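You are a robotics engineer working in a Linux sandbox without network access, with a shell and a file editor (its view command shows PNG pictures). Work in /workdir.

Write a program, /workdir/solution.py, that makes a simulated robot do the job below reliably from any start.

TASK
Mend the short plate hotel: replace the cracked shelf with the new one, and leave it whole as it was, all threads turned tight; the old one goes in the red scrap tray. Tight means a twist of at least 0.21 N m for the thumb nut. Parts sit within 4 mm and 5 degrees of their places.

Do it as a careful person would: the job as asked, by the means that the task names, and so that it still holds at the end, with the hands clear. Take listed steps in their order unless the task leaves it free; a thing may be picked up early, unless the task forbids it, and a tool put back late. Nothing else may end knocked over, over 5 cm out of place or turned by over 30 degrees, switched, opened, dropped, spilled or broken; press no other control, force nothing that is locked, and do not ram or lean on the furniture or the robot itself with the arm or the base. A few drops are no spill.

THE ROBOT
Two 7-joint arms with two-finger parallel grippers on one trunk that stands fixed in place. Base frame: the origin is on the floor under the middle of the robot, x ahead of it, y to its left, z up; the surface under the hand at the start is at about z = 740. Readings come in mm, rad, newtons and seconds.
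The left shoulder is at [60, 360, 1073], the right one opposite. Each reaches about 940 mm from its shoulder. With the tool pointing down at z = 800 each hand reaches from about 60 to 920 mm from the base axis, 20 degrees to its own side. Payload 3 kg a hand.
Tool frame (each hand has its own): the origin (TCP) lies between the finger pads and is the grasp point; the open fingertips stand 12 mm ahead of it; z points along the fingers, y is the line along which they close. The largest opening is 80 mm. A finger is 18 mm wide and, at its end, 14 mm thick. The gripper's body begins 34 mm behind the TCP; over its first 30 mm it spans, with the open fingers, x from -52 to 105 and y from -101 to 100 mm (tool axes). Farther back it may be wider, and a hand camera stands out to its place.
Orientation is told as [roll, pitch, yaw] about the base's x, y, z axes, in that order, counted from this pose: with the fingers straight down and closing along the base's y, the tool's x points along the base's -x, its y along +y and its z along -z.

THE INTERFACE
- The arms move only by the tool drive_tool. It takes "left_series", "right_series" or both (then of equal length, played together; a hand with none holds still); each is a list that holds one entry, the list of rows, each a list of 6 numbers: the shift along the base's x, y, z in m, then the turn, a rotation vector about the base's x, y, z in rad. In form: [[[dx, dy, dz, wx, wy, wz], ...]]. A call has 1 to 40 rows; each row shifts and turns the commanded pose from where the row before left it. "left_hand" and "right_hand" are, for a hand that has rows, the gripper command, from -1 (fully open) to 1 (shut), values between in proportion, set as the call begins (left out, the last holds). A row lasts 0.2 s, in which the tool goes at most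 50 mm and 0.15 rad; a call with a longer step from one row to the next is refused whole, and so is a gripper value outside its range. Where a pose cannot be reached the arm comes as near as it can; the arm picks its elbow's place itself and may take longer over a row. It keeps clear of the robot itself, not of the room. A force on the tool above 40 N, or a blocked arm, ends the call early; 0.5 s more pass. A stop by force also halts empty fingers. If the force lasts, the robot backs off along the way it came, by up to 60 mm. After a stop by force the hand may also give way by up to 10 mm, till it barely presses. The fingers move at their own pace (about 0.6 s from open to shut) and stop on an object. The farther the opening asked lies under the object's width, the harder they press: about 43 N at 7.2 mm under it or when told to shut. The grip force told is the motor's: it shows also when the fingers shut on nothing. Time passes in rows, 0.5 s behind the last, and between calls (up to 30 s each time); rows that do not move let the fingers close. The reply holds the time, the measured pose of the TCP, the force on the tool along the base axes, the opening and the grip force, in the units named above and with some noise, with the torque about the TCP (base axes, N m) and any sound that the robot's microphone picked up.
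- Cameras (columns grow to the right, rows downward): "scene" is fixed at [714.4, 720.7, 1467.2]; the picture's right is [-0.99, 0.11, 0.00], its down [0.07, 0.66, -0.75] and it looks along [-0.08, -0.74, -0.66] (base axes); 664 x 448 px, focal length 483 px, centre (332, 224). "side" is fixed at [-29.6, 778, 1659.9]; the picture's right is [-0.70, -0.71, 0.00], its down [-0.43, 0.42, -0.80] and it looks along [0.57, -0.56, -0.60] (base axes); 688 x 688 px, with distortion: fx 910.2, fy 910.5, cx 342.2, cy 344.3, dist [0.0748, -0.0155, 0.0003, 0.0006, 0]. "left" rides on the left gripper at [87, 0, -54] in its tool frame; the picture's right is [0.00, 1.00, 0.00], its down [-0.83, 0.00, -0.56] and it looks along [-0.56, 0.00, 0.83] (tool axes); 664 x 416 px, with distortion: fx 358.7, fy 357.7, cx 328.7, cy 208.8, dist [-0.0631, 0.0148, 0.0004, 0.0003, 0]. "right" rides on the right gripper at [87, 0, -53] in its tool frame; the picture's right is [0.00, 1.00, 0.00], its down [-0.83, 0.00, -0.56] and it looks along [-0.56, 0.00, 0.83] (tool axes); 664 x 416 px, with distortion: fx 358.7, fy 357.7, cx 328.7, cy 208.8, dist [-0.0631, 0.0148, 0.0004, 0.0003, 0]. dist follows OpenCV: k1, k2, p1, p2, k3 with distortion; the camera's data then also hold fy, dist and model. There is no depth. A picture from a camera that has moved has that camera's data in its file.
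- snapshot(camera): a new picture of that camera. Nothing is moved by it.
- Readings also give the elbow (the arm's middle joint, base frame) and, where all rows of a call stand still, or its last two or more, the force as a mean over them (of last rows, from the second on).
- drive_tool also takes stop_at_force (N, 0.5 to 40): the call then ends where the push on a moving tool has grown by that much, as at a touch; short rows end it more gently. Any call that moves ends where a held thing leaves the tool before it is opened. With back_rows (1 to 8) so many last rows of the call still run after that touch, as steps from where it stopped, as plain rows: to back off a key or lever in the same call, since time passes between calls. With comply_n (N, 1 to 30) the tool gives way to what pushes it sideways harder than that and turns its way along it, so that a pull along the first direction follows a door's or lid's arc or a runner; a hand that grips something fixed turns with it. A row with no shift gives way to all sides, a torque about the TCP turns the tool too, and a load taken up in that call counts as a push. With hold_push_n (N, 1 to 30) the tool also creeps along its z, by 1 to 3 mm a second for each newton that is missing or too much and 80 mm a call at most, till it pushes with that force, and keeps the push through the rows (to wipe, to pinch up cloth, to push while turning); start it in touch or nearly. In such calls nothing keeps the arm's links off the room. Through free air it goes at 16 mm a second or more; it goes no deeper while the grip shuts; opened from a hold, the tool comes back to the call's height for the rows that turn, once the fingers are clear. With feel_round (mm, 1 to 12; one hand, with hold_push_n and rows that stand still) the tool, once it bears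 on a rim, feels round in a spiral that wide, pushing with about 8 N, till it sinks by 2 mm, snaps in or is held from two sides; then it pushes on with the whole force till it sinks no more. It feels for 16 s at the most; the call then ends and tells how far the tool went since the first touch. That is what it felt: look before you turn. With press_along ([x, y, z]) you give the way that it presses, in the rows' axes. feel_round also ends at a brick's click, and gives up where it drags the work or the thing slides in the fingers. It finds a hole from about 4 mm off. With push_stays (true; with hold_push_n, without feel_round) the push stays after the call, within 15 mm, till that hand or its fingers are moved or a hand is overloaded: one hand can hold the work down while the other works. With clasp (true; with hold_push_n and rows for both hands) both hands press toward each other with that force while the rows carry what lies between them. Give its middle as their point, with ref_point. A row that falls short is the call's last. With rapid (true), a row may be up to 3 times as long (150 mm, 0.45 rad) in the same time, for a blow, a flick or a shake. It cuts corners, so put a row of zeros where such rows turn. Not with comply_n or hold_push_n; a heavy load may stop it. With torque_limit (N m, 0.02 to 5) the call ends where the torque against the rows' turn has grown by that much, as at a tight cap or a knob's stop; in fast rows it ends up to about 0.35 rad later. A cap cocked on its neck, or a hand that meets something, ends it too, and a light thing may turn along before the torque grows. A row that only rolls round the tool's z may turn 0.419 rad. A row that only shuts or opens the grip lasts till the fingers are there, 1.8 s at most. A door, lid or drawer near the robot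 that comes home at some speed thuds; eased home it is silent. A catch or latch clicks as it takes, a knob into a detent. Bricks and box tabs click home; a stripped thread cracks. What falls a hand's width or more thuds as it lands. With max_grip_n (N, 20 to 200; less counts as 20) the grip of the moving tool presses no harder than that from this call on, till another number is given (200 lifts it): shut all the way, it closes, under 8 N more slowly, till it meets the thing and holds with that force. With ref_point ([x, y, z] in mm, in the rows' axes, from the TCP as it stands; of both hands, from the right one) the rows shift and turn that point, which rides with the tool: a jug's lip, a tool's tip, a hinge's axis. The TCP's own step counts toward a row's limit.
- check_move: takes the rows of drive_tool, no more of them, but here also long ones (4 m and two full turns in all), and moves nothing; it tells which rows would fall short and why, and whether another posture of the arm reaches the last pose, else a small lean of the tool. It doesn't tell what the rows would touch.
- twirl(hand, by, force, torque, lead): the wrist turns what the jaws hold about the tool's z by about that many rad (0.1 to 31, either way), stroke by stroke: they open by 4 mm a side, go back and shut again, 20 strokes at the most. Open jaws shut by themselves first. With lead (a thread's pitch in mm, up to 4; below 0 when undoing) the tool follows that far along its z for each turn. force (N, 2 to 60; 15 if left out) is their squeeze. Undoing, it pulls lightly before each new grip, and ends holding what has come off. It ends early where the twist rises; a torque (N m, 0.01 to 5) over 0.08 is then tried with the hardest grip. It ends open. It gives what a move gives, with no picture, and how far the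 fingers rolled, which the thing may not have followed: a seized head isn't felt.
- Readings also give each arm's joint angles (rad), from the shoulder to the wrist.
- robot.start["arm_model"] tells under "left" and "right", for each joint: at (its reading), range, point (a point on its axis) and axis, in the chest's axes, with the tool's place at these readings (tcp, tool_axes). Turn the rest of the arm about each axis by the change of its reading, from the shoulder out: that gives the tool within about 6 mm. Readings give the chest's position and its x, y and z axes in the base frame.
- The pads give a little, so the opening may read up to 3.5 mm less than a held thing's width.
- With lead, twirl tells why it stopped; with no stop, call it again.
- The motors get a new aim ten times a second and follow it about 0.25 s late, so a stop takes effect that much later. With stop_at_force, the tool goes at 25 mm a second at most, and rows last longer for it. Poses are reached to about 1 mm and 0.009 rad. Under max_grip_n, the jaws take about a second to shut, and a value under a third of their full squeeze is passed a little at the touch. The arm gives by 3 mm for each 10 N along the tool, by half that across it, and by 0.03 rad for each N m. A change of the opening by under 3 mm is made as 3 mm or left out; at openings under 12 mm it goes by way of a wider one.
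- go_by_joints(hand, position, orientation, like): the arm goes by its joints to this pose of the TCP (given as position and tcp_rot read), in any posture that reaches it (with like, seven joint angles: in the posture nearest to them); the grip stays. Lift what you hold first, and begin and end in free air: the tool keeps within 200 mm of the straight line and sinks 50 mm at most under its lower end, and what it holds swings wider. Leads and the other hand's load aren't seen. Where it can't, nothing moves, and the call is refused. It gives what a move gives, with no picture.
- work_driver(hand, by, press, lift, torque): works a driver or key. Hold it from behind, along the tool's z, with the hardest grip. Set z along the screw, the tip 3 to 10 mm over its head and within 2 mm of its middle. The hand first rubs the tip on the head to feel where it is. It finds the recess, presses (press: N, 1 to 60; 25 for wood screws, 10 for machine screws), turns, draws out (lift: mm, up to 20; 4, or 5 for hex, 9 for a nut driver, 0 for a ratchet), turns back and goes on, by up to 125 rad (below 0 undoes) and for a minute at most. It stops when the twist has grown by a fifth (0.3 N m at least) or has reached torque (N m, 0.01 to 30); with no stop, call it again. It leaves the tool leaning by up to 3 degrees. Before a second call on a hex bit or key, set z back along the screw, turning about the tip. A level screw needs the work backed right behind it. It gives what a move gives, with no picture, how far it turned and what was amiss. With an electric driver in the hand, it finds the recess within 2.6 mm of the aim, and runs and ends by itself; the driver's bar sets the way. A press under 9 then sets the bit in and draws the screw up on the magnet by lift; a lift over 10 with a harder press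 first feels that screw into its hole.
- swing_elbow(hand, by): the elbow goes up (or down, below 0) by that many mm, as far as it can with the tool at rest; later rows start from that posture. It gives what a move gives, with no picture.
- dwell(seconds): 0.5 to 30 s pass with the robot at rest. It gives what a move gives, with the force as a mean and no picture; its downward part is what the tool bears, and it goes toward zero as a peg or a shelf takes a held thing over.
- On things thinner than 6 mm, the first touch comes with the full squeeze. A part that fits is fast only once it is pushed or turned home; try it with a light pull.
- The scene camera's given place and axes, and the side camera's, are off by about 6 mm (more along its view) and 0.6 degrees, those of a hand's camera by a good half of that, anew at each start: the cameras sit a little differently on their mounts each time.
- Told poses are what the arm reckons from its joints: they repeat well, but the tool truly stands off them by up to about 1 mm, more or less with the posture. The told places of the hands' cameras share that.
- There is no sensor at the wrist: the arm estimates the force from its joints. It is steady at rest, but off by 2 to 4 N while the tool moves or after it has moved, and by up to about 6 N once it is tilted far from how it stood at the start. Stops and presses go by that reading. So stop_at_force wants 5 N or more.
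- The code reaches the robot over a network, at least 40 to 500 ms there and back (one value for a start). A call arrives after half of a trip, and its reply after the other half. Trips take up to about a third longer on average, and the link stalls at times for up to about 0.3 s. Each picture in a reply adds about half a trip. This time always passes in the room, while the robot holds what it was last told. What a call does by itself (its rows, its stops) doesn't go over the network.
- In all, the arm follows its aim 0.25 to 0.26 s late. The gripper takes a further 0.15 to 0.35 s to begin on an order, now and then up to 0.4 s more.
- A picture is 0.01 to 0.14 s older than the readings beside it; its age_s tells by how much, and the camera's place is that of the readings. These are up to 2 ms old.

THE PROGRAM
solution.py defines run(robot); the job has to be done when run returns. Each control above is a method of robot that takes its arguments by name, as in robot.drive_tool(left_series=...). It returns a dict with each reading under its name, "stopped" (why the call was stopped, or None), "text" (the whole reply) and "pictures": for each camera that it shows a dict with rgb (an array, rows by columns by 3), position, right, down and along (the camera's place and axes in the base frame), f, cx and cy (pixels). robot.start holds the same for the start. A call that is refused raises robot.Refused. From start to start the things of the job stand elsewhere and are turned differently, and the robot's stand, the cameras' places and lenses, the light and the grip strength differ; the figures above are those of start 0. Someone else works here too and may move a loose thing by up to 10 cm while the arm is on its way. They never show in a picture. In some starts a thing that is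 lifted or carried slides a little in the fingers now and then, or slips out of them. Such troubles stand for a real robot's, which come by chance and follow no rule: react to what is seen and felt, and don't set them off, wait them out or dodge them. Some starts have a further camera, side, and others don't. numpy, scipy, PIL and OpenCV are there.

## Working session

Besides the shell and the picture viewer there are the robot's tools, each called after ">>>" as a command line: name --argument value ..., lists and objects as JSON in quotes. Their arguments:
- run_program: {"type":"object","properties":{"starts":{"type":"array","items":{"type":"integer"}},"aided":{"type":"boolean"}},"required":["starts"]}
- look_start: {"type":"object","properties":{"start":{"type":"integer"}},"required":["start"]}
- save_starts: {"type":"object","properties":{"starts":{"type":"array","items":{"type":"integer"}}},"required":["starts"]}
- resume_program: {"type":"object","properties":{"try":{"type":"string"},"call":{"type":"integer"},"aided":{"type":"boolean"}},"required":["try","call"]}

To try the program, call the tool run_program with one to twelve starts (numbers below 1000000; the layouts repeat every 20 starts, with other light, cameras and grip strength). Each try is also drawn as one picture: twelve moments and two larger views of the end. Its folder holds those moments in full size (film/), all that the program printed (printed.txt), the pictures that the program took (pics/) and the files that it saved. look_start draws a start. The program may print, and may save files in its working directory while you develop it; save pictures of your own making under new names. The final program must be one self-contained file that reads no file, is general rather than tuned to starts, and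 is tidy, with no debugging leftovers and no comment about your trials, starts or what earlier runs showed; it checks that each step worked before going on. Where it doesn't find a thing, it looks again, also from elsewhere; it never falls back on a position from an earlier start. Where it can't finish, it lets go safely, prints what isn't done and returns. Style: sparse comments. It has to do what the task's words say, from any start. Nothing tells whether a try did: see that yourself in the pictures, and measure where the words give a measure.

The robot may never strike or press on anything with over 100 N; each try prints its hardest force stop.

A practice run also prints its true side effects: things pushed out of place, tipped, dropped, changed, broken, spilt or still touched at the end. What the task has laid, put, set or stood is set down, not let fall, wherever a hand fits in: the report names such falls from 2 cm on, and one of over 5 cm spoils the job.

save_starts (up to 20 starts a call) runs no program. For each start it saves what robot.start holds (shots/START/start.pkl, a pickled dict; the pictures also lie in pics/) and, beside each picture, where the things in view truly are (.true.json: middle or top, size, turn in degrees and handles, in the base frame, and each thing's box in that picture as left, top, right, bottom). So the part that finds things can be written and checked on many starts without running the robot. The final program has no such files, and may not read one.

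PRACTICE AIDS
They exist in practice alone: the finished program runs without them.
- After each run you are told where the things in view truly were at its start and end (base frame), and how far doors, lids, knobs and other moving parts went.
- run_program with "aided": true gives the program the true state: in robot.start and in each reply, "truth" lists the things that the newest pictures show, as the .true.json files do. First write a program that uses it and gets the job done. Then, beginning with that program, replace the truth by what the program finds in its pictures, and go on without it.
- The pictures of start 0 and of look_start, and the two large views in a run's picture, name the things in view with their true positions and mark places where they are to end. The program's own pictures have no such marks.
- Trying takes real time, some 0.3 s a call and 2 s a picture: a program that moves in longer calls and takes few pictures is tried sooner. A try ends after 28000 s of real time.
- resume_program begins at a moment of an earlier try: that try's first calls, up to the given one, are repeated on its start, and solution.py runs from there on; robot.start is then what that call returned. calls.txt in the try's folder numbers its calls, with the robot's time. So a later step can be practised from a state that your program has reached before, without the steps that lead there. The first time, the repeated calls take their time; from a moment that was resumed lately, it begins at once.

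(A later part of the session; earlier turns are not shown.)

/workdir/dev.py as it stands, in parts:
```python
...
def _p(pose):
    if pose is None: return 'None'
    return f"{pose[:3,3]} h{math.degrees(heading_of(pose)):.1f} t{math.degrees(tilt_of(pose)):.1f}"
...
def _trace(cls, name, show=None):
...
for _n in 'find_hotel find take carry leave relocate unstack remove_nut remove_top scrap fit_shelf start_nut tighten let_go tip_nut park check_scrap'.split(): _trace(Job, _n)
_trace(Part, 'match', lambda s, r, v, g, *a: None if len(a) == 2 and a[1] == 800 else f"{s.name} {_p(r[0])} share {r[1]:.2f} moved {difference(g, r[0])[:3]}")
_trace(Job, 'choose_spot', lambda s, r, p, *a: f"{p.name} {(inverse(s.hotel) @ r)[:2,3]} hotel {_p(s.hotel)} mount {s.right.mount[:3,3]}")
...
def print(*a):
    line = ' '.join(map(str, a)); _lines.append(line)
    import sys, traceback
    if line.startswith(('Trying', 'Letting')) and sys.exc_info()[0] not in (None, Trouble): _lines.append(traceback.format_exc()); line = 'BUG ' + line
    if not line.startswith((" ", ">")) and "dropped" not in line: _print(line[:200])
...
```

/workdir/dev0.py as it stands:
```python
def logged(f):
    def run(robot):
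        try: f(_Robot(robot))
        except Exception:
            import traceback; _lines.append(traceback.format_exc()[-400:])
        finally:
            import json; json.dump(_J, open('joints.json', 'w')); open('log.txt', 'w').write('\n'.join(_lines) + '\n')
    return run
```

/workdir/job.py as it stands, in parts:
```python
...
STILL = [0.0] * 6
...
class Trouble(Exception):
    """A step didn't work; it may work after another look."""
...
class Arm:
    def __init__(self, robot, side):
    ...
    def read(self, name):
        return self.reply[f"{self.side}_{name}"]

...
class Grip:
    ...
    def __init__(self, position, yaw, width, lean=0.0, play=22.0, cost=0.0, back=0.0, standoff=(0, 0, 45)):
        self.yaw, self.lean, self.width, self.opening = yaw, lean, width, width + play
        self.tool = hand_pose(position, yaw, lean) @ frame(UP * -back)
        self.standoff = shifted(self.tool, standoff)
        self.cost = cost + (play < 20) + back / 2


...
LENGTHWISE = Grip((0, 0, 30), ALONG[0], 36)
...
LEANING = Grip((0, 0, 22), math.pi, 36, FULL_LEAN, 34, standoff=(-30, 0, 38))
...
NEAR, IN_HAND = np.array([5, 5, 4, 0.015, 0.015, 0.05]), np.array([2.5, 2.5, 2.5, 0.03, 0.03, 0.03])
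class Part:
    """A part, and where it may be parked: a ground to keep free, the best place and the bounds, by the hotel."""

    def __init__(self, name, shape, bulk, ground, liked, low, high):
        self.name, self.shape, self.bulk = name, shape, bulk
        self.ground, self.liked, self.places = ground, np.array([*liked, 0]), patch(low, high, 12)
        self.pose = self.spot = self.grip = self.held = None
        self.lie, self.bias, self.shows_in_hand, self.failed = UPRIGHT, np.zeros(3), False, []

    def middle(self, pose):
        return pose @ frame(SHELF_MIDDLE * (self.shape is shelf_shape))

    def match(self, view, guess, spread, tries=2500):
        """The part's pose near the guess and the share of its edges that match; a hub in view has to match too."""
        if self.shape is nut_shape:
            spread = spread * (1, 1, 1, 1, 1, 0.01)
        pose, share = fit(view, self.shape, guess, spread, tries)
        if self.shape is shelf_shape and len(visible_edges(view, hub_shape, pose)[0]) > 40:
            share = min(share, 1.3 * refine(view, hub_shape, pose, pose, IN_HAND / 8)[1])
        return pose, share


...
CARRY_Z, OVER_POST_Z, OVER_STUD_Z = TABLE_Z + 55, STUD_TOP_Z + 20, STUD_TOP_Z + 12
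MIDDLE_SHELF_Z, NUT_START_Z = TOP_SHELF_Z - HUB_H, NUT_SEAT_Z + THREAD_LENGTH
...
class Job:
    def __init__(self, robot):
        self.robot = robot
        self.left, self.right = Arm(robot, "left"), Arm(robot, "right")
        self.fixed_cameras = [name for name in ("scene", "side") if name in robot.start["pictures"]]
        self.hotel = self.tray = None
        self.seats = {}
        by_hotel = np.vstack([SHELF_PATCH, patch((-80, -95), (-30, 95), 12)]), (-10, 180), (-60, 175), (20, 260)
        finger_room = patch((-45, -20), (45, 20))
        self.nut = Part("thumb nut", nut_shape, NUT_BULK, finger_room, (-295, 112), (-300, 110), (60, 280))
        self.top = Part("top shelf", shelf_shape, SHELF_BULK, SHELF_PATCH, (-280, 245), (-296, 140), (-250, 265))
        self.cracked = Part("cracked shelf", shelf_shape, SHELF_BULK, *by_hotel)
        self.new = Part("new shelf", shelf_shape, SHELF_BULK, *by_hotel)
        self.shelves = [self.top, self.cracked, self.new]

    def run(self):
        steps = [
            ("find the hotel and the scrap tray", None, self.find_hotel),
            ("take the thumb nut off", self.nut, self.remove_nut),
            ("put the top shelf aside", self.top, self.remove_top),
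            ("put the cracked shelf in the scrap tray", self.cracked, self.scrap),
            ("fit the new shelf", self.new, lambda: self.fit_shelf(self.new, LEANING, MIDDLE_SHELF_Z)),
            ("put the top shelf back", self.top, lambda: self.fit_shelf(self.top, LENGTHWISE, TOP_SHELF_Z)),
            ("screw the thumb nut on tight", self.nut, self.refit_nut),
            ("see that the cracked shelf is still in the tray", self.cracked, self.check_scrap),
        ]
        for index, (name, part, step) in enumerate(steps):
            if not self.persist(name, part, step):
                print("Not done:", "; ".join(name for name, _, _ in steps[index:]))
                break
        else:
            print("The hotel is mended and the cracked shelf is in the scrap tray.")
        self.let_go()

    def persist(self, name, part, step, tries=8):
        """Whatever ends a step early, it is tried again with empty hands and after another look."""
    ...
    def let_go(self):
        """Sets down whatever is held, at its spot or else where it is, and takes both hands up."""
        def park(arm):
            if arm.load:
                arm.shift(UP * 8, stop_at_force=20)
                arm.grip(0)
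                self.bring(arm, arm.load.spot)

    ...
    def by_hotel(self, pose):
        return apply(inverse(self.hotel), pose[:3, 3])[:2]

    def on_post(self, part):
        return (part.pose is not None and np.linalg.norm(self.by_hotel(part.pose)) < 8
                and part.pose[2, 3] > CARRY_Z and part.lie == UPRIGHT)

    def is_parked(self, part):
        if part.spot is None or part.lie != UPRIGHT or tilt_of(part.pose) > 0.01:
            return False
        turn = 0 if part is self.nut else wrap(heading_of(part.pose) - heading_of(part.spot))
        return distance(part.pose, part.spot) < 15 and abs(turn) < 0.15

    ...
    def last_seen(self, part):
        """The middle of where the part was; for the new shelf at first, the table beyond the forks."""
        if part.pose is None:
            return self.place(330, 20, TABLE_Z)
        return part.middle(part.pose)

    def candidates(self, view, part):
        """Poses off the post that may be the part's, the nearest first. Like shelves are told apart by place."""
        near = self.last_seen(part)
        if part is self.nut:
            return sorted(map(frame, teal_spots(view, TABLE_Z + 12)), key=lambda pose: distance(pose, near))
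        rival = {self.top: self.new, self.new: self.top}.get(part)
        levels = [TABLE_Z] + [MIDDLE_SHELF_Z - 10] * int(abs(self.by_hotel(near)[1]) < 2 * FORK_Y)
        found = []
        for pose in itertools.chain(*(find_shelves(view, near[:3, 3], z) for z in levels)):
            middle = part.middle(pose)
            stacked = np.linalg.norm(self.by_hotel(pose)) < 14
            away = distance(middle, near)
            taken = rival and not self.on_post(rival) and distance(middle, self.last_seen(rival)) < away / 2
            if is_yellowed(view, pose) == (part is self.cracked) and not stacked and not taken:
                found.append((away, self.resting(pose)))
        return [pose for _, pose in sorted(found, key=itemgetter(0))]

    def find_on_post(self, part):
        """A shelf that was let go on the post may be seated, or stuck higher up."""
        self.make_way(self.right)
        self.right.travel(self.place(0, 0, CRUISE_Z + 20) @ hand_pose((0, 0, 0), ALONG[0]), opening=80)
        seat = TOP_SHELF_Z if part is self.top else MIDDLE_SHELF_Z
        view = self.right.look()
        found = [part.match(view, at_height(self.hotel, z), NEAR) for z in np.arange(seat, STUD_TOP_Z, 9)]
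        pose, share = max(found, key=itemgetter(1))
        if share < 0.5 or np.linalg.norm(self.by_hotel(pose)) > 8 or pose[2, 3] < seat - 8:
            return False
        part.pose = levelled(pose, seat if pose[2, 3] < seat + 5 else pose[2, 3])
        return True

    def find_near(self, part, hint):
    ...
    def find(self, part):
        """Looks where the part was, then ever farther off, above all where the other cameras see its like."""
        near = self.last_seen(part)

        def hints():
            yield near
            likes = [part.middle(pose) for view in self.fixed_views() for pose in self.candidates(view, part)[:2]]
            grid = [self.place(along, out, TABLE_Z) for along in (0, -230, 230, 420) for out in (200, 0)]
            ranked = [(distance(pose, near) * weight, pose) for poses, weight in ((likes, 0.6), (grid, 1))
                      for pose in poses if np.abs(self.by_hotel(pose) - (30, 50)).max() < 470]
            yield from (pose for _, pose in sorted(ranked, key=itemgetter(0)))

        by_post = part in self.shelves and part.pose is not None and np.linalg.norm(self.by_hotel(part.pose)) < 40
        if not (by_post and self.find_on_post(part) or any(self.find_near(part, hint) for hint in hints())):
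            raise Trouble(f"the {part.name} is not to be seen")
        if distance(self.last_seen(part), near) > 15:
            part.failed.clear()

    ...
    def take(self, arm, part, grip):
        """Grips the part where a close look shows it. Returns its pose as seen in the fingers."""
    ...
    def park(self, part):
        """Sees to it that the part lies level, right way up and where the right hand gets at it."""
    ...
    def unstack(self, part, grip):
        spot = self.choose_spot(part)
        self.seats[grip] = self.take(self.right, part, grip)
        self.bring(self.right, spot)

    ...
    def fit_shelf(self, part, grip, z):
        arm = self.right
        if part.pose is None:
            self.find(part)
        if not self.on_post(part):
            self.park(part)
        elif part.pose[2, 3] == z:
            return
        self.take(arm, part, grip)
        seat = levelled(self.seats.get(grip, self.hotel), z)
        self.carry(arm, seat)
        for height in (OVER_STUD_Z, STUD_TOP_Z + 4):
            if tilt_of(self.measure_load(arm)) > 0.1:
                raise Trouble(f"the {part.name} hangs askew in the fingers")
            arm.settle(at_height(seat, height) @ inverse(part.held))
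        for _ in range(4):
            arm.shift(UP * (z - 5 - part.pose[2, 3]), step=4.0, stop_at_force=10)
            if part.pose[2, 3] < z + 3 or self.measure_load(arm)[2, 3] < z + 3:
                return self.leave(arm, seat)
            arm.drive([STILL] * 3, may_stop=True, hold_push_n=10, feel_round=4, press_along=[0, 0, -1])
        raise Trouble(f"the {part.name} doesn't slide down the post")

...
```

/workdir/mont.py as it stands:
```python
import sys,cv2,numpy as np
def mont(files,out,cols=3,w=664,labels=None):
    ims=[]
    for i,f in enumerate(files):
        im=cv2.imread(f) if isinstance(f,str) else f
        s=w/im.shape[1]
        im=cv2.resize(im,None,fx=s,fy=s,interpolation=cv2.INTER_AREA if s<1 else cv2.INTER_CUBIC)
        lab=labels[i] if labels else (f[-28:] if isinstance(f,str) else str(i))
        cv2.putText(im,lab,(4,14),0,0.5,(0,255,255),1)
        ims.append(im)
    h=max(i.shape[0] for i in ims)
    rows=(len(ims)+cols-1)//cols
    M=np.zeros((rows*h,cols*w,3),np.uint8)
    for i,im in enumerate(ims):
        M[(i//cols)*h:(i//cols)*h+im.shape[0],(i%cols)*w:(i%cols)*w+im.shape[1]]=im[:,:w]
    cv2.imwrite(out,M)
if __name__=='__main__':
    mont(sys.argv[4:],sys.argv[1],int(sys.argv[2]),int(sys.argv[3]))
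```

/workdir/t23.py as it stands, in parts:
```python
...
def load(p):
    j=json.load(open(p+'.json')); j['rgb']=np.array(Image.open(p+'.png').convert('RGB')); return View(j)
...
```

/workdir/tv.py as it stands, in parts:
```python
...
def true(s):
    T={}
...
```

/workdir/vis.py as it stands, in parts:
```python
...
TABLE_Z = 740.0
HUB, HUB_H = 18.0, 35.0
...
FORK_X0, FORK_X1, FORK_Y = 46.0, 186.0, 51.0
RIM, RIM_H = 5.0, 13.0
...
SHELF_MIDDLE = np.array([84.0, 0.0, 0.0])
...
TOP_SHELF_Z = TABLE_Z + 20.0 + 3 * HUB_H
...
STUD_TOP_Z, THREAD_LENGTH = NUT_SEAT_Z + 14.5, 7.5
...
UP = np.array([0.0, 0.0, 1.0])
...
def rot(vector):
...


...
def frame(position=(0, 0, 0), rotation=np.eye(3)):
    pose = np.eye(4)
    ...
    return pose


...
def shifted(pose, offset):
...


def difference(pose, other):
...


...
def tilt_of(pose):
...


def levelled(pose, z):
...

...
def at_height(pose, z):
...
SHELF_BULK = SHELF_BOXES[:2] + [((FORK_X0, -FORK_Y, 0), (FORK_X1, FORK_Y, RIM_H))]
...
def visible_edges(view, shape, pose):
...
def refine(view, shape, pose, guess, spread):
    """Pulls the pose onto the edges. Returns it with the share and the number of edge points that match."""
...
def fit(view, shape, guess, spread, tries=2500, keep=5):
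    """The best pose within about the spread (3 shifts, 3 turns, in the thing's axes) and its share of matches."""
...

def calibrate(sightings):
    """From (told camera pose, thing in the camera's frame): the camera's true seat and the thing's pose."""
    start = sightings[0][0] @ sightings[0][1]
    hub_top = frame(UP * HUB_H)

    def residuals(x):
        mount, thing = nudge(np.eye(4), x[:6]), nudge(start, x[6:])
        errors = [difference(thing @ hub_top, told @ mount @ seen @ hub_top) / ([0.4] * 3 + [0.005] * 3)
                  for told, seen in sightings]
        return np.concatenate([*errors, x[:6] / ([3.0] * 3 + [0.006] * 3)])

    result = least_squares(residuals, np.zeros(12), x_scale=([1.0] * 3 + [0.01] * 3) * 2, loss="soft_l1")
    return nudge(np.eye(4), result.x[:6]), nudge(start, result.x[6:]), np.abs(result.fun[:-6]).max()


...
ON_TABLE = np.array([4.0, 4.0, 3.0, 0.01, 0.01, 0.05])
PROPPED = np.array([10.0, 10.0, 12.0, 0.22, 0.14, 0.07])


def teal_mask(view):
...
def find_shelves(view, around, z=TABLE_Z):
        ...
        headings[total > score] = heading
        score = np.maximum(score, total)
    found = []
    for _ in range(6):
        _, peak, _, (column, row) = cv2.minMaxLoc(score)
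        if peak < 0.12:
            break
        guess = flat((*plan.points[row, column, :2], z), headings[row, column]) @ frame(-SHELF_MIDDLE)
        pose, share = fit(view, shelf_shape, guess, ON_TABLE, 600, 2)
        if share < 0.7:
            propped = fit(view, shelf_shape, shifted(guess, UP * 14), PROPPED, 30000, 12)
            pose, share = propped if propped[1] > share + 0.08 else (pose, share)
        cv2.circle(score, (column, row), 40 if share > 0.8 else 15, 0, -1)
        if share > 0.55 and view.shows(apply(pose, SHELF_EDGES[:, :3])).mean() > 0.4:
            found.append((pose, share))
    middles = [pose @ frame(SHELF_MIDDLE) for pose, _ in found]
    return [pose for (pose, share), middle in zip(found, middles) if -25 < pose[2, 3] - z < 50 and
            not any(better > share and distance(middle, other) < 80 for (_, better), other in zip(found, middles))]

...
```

View /workdir/v/m.png

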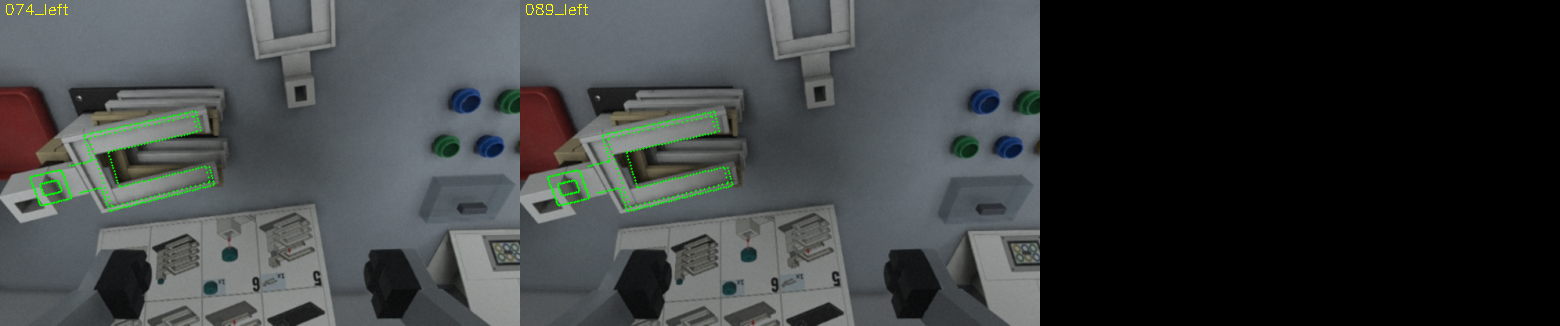

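```bash
cd /workdir && cp job.py old/job_v5.py && cp vis.py old/vis_v5.py && cat > ed.py <<'E'
def sub(fn, pairs):
    s=open(fn).read()
    for a,b in pairs:
        assert s.count(a)==1,(fn,a,s.count(a))
        s=s.replace(a,b)
    open(fn,'w').write(s)
E
python3 - <<'E'
from ed import sub
sub('vis.py',[
('''def calibrate(sightings):
''','''def match_shelf(view, guess, spread, tries=2500, keep=5):
    """The forks' long edges match in many places, so a hub in view has to match too."""
    pose, share = fit(view, shelf_shape, guess, spread, tries, keep)
    if len(visible_edges(view, hub_shape, pose)[0]) > 40:
        share = min(share, 1.3 * refine(view, hub_shape, pose, pose, np.array([0.3] * 3 + [0.004] * 3))[1])
    return pose, share


def match_nut(view, guess, spread, tries=2500):
    return fit(view, nut_shape, guess, spread * (1, 1, 1, 1, 1, 0.01), tries)


def calibrate(sightings):
'''),
("pose, share = fit(view, shelf_shape, guess, ON_TABLE, 600, 2)","pose, share = match_shelf(view, guess, ON_TABLE, 600, 2)"),
("propped = fit(view, shelf_shape, shifted(guess, UP * 14), PROPPED, 30000, 12)","propped = match_shelf(view, shifted(guess, UP * 14), PROPPED, 30000, 12)"),
("PROPPED = np.array([10.0, 10.0, 12.0, 0.22, 0.14, 0.07])\n","PROPPED = np.array([10.0, 10.0, 12.0, 0.22, 0.14, 0.07])\nPERCHED = np.array([12.0, 12.0, 8.0, 0.15, 0.06, 0.25])\n"),
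])
sub('job.py',[
('''    def __init__(self, name, shape, bulk, ground, liked, low, high):
        self.name, self.shape, self.bulk = name, shape, bulk
''','''    def __init__(self, name, match, bulk, ground, liked, low, high):
        self.name, self.match, self.bulk = name, match, bulk
'''),
('''        return pose @ frame(SHELF_MIDDLE * (self.shape is shelf_shape))

    def match(self, view, guess, spread, tries=2500):
        """The part's pose near the guess and the share of its edges that match; a hub in view has to match too."""
        if self.shape is nut_shape:
            spread = spread * (1, 1, 1, 1, 1, 0.01)
        pose, share = fit(view, self.shape, guess, spread, tries)
        if self.shape is shelf_shape and len(visible_edges(view, hub_shape, pose)[0]) > 40:
            share = min(share, 1.3 * refine(view, hub_shape, pose, pose, IN_HAND / 8)[1])
        return pose, share
''','''        return pose @ frame(SHELF_MIDDLE * (self.bulk is SHELF_BULK))
'''),
('Part("thumb nut", nut_shape,','Part("thumb nut", match_nut,'),
('Part("top shelf", shelf_shape,','Part("top shelf", match_shelf,'),
('Part("cracked shelf", shelf_shape,','Part("cracked shelf", match_shelf,'),
('Part("new shelf", shelf_shape,','Part("new shelf", match_shelf,'),
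('''            ("take the thumb nut off",''','''            ("find the new shelf", None, lambda: self.find(self.new)),
            ("take the thumb nut off",'''),
('''        if part.pose is None:
            self.find(part)
        if not self.on_post(part):''','''        if not self.on_post(part):'''),
('''        levels = [TABLE_Z] + [MIDDLE_SHELF_Z - 10] * int(abs(self.by_hotel(near)[1]) < 2 * FORK_Y)
''','''        levels = [TABLE_Z] + [MIDDLE_SHELF_Z - 10] * int(self.over_hotel(part))
'''),
('''    def is_parked(self, part):
''','''    def over_hotel(self, part):
        """Whether the part was last seen where it could have fallen onto the hotel."""
        return part.pose is not None and part.pose[2, 3] > CARRY_Z + 8 and abs(self.by_hotel(part.pose)[1]) < 120

    def is_parked(self, part):
'''),
('''        """A shelf that was let go on the post may be seated, or stuck higher up."""''',
 '''        """A shelf that was let go over the post may be seated, stuck higher up, or perched with its fork hanging."""'''),
('''        pose, share = max(found, key=itemgetter(1))
        if share < 0.5 or np.linalg.norm(self.by_hotel(pose)) > 8 or pose[2, 3] < seat - 8:
            return False
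        part.pose = levelled(pose, seat if pose[2, 3] < seat + 5 else pose[2, 3])
        return True
''','''        for z in np.arange(seat, STUD_TOP_Z + 10, 14):
            hang = rot([0, math.asin((z - seat + HUB_H - RIM_H) / FORK_X1), 0])
            found.append(part.match(view, at_height(self.hotel, z) @ frame(rotation=hang), PERCHED, 30000, 12))
        pose, share = max(found, key=itemgetter(1))
        if share < 0.5 or pose[2, 3] < seat - 15:
            return False
        part.pose = pose if tilt_of(pose) > 0.06 else levelled(pose, seat if pose[2, 3] < seat + 5 else pose[2, 3])
        return True
'''),
('''        by_post = part in self.shelves and part.pose is not None and np.linalg.norm(self.by_hotel(part.pose)) < 40
''','''        by_post = part in self.shelves and self.over_hotel(part)
'''),
('''        self.seats[grip] = self.take(self.right, part, grip)
''','''        self.seats.setdefault(grip, self.take(self.right, part, grip))
'''),
])
s=open('dev.py').read()
a=s.index("_trace(Part, 'match'"); b=s.index("\n",a)
s=s[:a]+'''_pinit = Part.__init__
def _pi(self, *a):
    _pinit(self, *a); m = self.match
    def match(v, g, *b):
        r = m(v, g, *b)
        if not (len(b) >= 2 and b[1] in (800, 30000)): print('  = match', f"{self.name} {_p(r[0])} share {r[1]:.2f} moved {difference(g, r[0])[:3]}")
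        return r
    self.match = match
Part.__init__ = _pi
_trace(Job, 'find_on_post', lambda s, r, p: f'{r} {_p(p.pose)}')'''+s[b:]
open('dev.py','w').write(s)
E
cat > t25.py <<'E'
import glob,pickle,json,sys
ns={}; no={}
exec(open('vis.py').read(),ns); exec(open('old/vis_v5.py').read(),no)
import numpy as np
tot={}
for d in sorted(glob.glob('shots/*'))[:20]:
    st=pickle.load(open(d+'/start.pkl','rb'))
    for cam,pic in st['pictures'].items():
        T=json.load(open(f'{d}/pics/000_{cam}.true.json')); T=T if isinstance(T,list) else T['things']
        t=[x for x in T if x['name']=='new shelf' and 'box' in x]
        if not t: continue
        c=np.array(t[0]['centre'])
        for k,n in (('new',ns),('old',no)):
            r=n['find_shelves'](n['View'](pic),c)
            ok=[np.linalg.norm(n['apply'](p,n['SHELF_MIDDLE'])[:2]-c[:2])<35 for p in r]
            e=tot.setdefault((cam,k),[0,0,0]); e[0]+=1; e[1]+=any(ok); e[2]+=len(ok)-sum(ok)
for k in sorted(tot): print(k,'n,found,false',tot[k])
E
python3 t25.py
```

```text
Still running in the background as job /tmp/bash_jobs.1000/ddff69831fab (pid 9953).
```

```bash
cd /workdir && cat > exp7.py <<'E'

_arm_drive = Arm.drive
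_plan = {}
def _drop(self, rows, opening=None, may_stop=False, **options):
    part = self.load
    if part and _plan.get('part') is part and 'stop_at_force' not in options and part.pose[2, 3] > STUD_TOP_Z + 10:
        J = _plan['J']; pose = self.pose
        for i, row in enumerate(rows):
            here = pose @ part.held
            d = np.linalg.norm(J.by_hotel(here))
            if (d >= _plan['d']) == _plan['out']:
                _plan.pop('part')
                if i > 1: _arm_drive(self, rows[:i - 1])
                self.load = None
                _arm_drive(self, (rows[max(i - 1, 0):] + [STILL] * 3)[:3] if _plan['moving'] else [STILL] * 3, opening=44, may_stop=True)
                part.pose = self.pose @ part.held
                _arm_drive(self, [STILL] * 3, may_stop=True)
                raise Trouble(f"DROP at {J.by_hotel(part.pose).round()}")
            pose = frame(pose[:3, 3] + np.array(row[:3]) * 1000, rot(row[3:]) @ pose[:3, :3])
    return _arm_drive(self, rows, opening, may_stop, **options)
Arm.drive = _drop

@logged
def run(robot):
    J = Job(robot)
    rng = np.random.default_rng(int(robot.start['right_position'][0] * 10))
    J.persist('hotel', None, J.find_hotel); J.persist('new', None, lambda: J.find(J.new))
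    J.persist('nut', J.nut, J.remove_nut)
    def arm_drop(part, out):
        _plan.update(J=J, part=part, out=out, d=rng.uniform(0, 45) * (rng.random() < 0.75) + 3 * (not out), moving=rng.random() < 0.6)
    def off_post(part, grip):
        if J.on_post(part): J.unstack(part, grip)
        J.park(part)
    for part, grip, z, n in ((J.top, LENGTHWISE, TOP_SHELF_Z, 2), (J.cracked, LEANING, MIDDLE_SHELF_Z, 2)):
        for i in range(n):
            arm_drop(part, True)
            if not J.persist('off', part, lambda: off_post(part, grip), 5): return J.let_go()
            arm_drop(part, False)
            if not J.persist('on', part, lambda: J.fit_shelf(part, grip, z), 5): return J.let_go()
        _plan.clear()
        if not J.persist('off', part, lambda: off_post(part, grip), 5): return J.let_go()
    print('ALL OK'); J.let_go()
E
sleep 240; cat /tmp/bash_jobs.1000/ddff69831fab/stdout /tmp/bash_jobs.1000/ddff69831fab/stderr
```

```text
('left', 'new') n,found,false [17, 15, np.int64(0)]
('left', 'old') n,found,false [17, 15, np.int64(1)]
('right', 'new') n,found,false [15, 3, np.int64(0)]
('right', 'old') n,found,false [15, 3, np.int64(0)]
('scene', 'new') n,found,false [20, 20, np.int64(0)]
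('scene', 'old') n,found,false [20, 20, np.int64(1)]
('side', 'new') n,found,false [20, 13, np.int64(1)]
('side', 'old') n,found,false [20, 15, np.int64(1)]
```

```bash
cd /workdir && cat vis.py job.py dev.py dev0.py exp7.py > solution.py && python3 -c "import solution"
```

```text
(no output)
```

>>> run_program --starts '[10,3,1,7]' --aided true

```text
start 10: the program ran to its end; ended at 391 s after 95 calls; force stops 0; side effects: none; picture: runs/040_start10/film.png
truly, at the start (base frame, mm): shelf middle [675.0, -21.0, 777.0], turned -90.0 degrees; shelf middle [675.0, -21.0, 812.0], turned -90.0 degrees; new shelf middle [542.0, 167.0, 757.0], turned 9.0 degrees; shelf middle [675.0, -20.0, 882.0], turned -90.0 degrees; thumb nut middle [675.0, -105.0, 910.0], turned -90.0 degrees; cracked shelf middle [675.0, -21.0, 847.0], turned -90.0 degrees; scrap top [695.0, -310.0, 744.0], turned -90.0 degrees; red scrap tray middle [695.0, -310.0, 755.0], turned -90.0 degrees
truly, at the end (base frame, mm): shelf middle [675.0, -21.0, 776.0], turned -90.0 degrees; shelf middle [675.0, -21.0, 811.0], turned -90.0 degrees; new shelf middle [542.0, 167.0, 757.0], turned 9.0 degrees; shelf middle [465.0, -77.0, 749.0], turned -61.0 degrees; thumb nut middle [562.0, -400.0, 749.0], turned 86.0 degrees; cracked shelf middle [675.0, -21.0, 847.0], turned -90.0 degrees; scrap top [695.0, -310.0, 744.0], turned -90.0 degrees; green well insert middle [640.0, 492.0, 753.0], turned -90.0 degrees; blue well insert middle [640.0, 420.0, 753.0], turned -90.0 degrees; red scrap tray middle [695.0, -310.0, 755.0], turned -90.0 degrees; yellow well insert middle [640.0, 565.0, 753.0], turned -90.0 degrees; blue well insert middle [715.0, 492.0, 753.0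], turned -90.0 degrees; green well insert middle [715.0, 420.0, 753.0], turned -90.0 degrees; yellow well insert middle [715.0, 565.0, 753.0], turned -90.0 degrees; deep lid middle [825.0, 495.0, 764.0], turned -88.0 degrees
Trying to off: DROP at [-43.  72.].
Trying to off: the top shelf is not where it was.
Trying to off: the top shelf is not where it was.
Trying to off: the top shelf is not where it was.
Trying to off: the top shelf is not where it was.

start 3: the program ran to its end; ended at 372 s after 92 calls; force stops 0; side effects: none; picture: runs/040_start3/film.png
truly, at the start (base frame, mm): shelf middle [575.0, -121.0, 777.0], turned -90.0 degrees; shelf middle [575.0, -121.0, 812.0], turned -90.0 degrees; new shelf middle [530.0, 154.0, 757.0], turned 100.0 degrees; shelf middle [575.0, -121.0, 882.0], turned -90.0 degrees; thumb nut middle [575.0, -205.0, 910.0], turned -90.0 degrees; cracked shelf middle [575.0, -121.0, 847.0], turned -90.0 degrees; scrap top [595.0, -410.0, 744.0], turned -90.0 degrees; red scrap tray middle [595.0, -410.0, 755.0], turned -90.0 degrees
truly, at the end (base frame, mm): shelf middle [576.0, -121.0, 777.0], turned -91.0 degrees; shelf middle [575.0, -121.0, 811.0], turned -90.0 degrees; new shelf middle [530.0, 154.0, 757.0], turned 100.0 degrees; shelf middle [378.0, -126.0, 749.0], turned -72.0 degrees; thumb nut middle [466.0, -500.0, 749.0], turned 87.0 degrees; cracked shelf middle [575.0, -121.0, 847.0], turned -90.0 degrees; scrap top [595.0, -410.0, 744.0], turned -90.0 degrees; blue well insert middle [540.0, 320.0, 753.0], turned -90.0 degrees; green well insert middle [540.0, 392.0, 753.0], turned -90.0 degrees; yellow well insert middle [540.0, 465.0, 753.0], turned -90.0 degrees; red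 scrap tray middle [595.0, -410.0, 755.0], turned -90.0 degrees; green well insert middle [615.0, 320.0, 753.0], turned -90.0 degrees; blue well insert middle [615.0, 392.0, 753.0], turned -90.0 degrees; yellow well insert middle [615.0, 465.0, 753.0], turned -90.0 degrees; deep lid middle [725.0, 395.0, 764.0], turned -88.0 degrees
Trying to off: DROP at [-56.  96.].
Trying to off: the top shelf is not where it was.
Trying to off: the top shelf is not where it was.
Trying to off: the top shelf is not where it was.
Trying to off: the top shelf is not where it was.

start 1: the program ran to its end; ended at 408 s after 132 calls; force stops 0; side effects: none; picture: runs/040_start1/film.png
truly, at the start (base frame, mm): shelf middle [775.0, -21.0, 777.0], turned -90.0 degrees; shelf middle [775.0, -21.0, 812.0], turned -90.0 degrees; new shelf middle [728.0, 273.0, 757.0], turned 5.0 degrees; shelf middle [775.0, -21.0, 882.0], turned -90.0 degrees; thumb nut middle [775.0, -105.0, 910.0], turned -90.0 degrees; cracked shelf middle [775.0, -21.0, 847.0], turned -90.0 degrees; scrap top [795.0, -310.0, 744.0], turned -90.0 degrees
truly, at the end (base frame, mm): shelf middle [777.0, -21.0, 777.0], turned -91.0 degrees; shelf middle [777.0, -21.0, 812.0], turned -91.0 degrees; new shelf middle [728.0, 273.0, 757.0], turned 5.0 degrees; shelf middle [594.0, -32.0, 749.0], turned -74.0 degrees; thumb nut middle [663.0, -400.0, 749.0], turned 89.0 degrees; cracked shelf middle [775.0, -21.0, 846.0], turned -90.0 degrees; scrap top [795.0, -310.0, 744.0], turned -90.0 degrees; blue well insert middle [740.0, 420.0, 753.0], turned -90.0 degrees; green well insert middle [740.0, 492.0, 753.0], turned -90.0 degrees; yellow well insert middle [740.0, 565.0, 753.0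], turned -90.0 degrees; red scrap tray middle [795.0, -310.0, 755.0], turned -90.0 degrees; green well insert middle [815.0, 420.0, 753.0], turned -90.0 degrees; blue well insert middle [815.0, 492.0, 753.0], turned -90.0 degrees; yellow well insert middle [815.0, 565.0, 753.0], turned -90.0 degrees; deep lid middle [925.0, 495.0, 764.0], turned -88.0 degrees
Trying to off: DROP at [-1.  2.].
Trying to on: DROP at [-28.  49.].
Trying to on: the top shelf is not where it was.
Trying to on: the top shelf is not where it was.
Trying to on: the top shelf is not where it was.
Trying to on: the top shelf is not where it was.

start 7: the program ran to its end; ended at 577 s after 162 calls; force stops 0; side effects: none; picture: runs/040_start7/film.png
truly, at the start (base frame, mm): shelf middle [575.0, -71.0, 777.0], turned -90.0 degrees; shelf middle [575.0, -71.0, 812.0], turned -90.0 degrees; new shelf middle [576.0, 156.0, 757.0], turned 180.0 degrees; shelf middle [575.0, -71.0, 882.0], turned -90.0 degrees; thumb nut middle [575.0, -155.0, 910.0], turned -90.0 degrees; cracked shelf middle [575.0, -71.0, 847.0], turned -90.0 degrees; scrap top [595.0, -360.0, 744.0], turned -90.0 degrees; red scrap tray middle [595.0, -360.0, 755.0], turned -90.0 degrees
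truly, at the end (base frame, mm): shelf middle [575.0, -71.0, 776.0], turned -90.0 degrees; shelf middle [575.0, -71.0, 811.0], turned -90.0 degrees; new shelf middle [576.0, 156.0, 757.0], turned 180.0 degrees; shelf middle [377.0, -50.0, 749.0], turned -90.0 degrees; thumb nut middle [466.0, -452.0, 749.0], turned 89.0 degrees; cracked shelf middle [575.0, -71.0, 846.0], turned -90.0 degrees; scrap top [595.0, -360.0, 744.0], turned -90.0 degrees; blue well insert middle [540.0, 370.0, 753.0], turned -90.0 degrees; green well insert middle [540.0, 442.0, 753.0], turned -90.0 degrees; yellow well insert middle [540.0, 515.0, 753.0], turned -90.0 degrees; green well insert middle [615.0, 370.0, 753.0], turned -90.0 degrees; blue well insert middle [615.0, 442.0, 753.0], turned -90.0 degrees; yellow well insert middle [615.0, 515.0, 753.0], turned -90.0 degrees; red scrap tray middle [595.0, -360.0, 755.0], turned -90.0 degrees; deep lid middle [725.0, 445.0, 764.0], turned -88.0 degrees
Trying to off: DROP at [-0.  1.].
Trying to on: DROP at [-14.  25.].
Trying to on: the top shelf is not where it was.
Trying to on: the top shelf is not where it was.
Trying to on: the top shelf is not where it was.
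Trying to on: the top shelf is not where it was.
```

```bash
cd /workdir && python3 - <<'E'
import re,glob
rows=[]
for f in sorted(glob.glob('runs/0[23]*_start*/log.txt')):
    L=open(f).read().split('\n')
    h=re.search(r'hotel \[ *([-\d.]+) +([-\d.]+)','\n'.join(L))
    if not h: continue
    hx,hy=float(h[1]),float(h[2])
    for i,l in enumerate(L):
        if 'shelf slipped' in l and l.startswith('Trying'):
            j=i-1
            while not re.match(r'    [rl] \d+ ',L[j]): j-=1
            m=re.match(r'    ([rl]) (\d+) \w+ \[ *([-\d.]+) +([-\d.]+) +([-\d.]+)',L[j])
            k=j
            while k>0 and not L[k].startswith('> take'): k-=1
            k2=k
            while k2<j and '_hand=1.0' not in L[k2]: k2+=1
            m0=re.match(r'    ([rl]) (\d+) \w+ \[ *([-\d.]+) +([-\d.]+) +([-\d.]+)',L[k2])
            if not m0: continue
            rows.append(f"{f[5:16]} {l.split('the ')[-2][:7]} a{float(m[4])-hy:.0f} o{hx-float(m[3]):.0f} z{float(m[5]):.0f} from z{float(m0[5]):.0f} dt{int(m[2])-int(m0[2])}")
seen=set(); out=[]
for r in rows:
    key=r[4:]
    if key not in seen: seen.add(key); out.append(r)
print(len(out)); print('\n'.join(' | '.join(out[i:i+3]) for i in range(0,len(out),3)))
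E
ls runs/040_start7/pics | grep png | tail -4
```

```text
23
021_start1/ cracked a16 o174 z820 from z765 dt7 | 021_start24 top she a-235 o119 z826 from z895 dt12 | 021_start24 new she a110 o174 z825 from z770 dt12
023_start15 cracked a-1 o150 z828 from z852 dt11 | 024_start4/ cracked a-203 o119 z825 from z770 dt8 | 024_start4/ new she a251 o176 z825 from z770 dt8
024_start4/ new she a152 o173 z825 from z770 dt6 | 027_start16 new she a194 o140 z791 from z770 dt4 | 027_start4/ cracked a56 o203 z824 from z770 dt5
035_start40 new she a13 o24 z954 from z762 dt11 | 035_start42 new she a413 o-2 z790 from z770 dt4 | 035_start42 new she a422 o121 z826 from z771 dt11
035_start47 cracked a-89 o118 z824 from z770 dt8 | 036_start49 cracked a-1 o150 z955 from z852 dt8 | 036_start49 cracked a-43 o215 z825 from z770 dt4
036_start55 new she a423 o-61 z825 from z770 dt5 | 036_start55 new she a275 o119 z825 from z770 dt12 | 038_start57 cracked a-78 o122 z825 from z770 dt6
038_start57 top she a-296 o197 z790 from z770 dt3 | 038_start59 cracked a-225 o121 z824 from z770 dt7 | 038_start61 top she a-224 o145 z825 from z770 dt5
038_start63 new she a387 o120 z825 from z770 dt11 | 038_start63 new she a375 o118 z791 from z770 dt4
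175_right.png
177_right.png
179_right.png
183_right.png
```

```bash
cd /workdir && python3 mont.py v/m.png 2 664 $(ls runs/040_start7/pics/*right.png | tail -2) $(ls runs/040_start1/pics/*right.png | tail -2); grep " T shelf" runs/040_start7/log.txt | tail -2
```

```text
      T shelf [457.0, -142.0, 954.0] -90.0 0
      T shelf [377.0, -50.0, 749.0] -90.0 173
```

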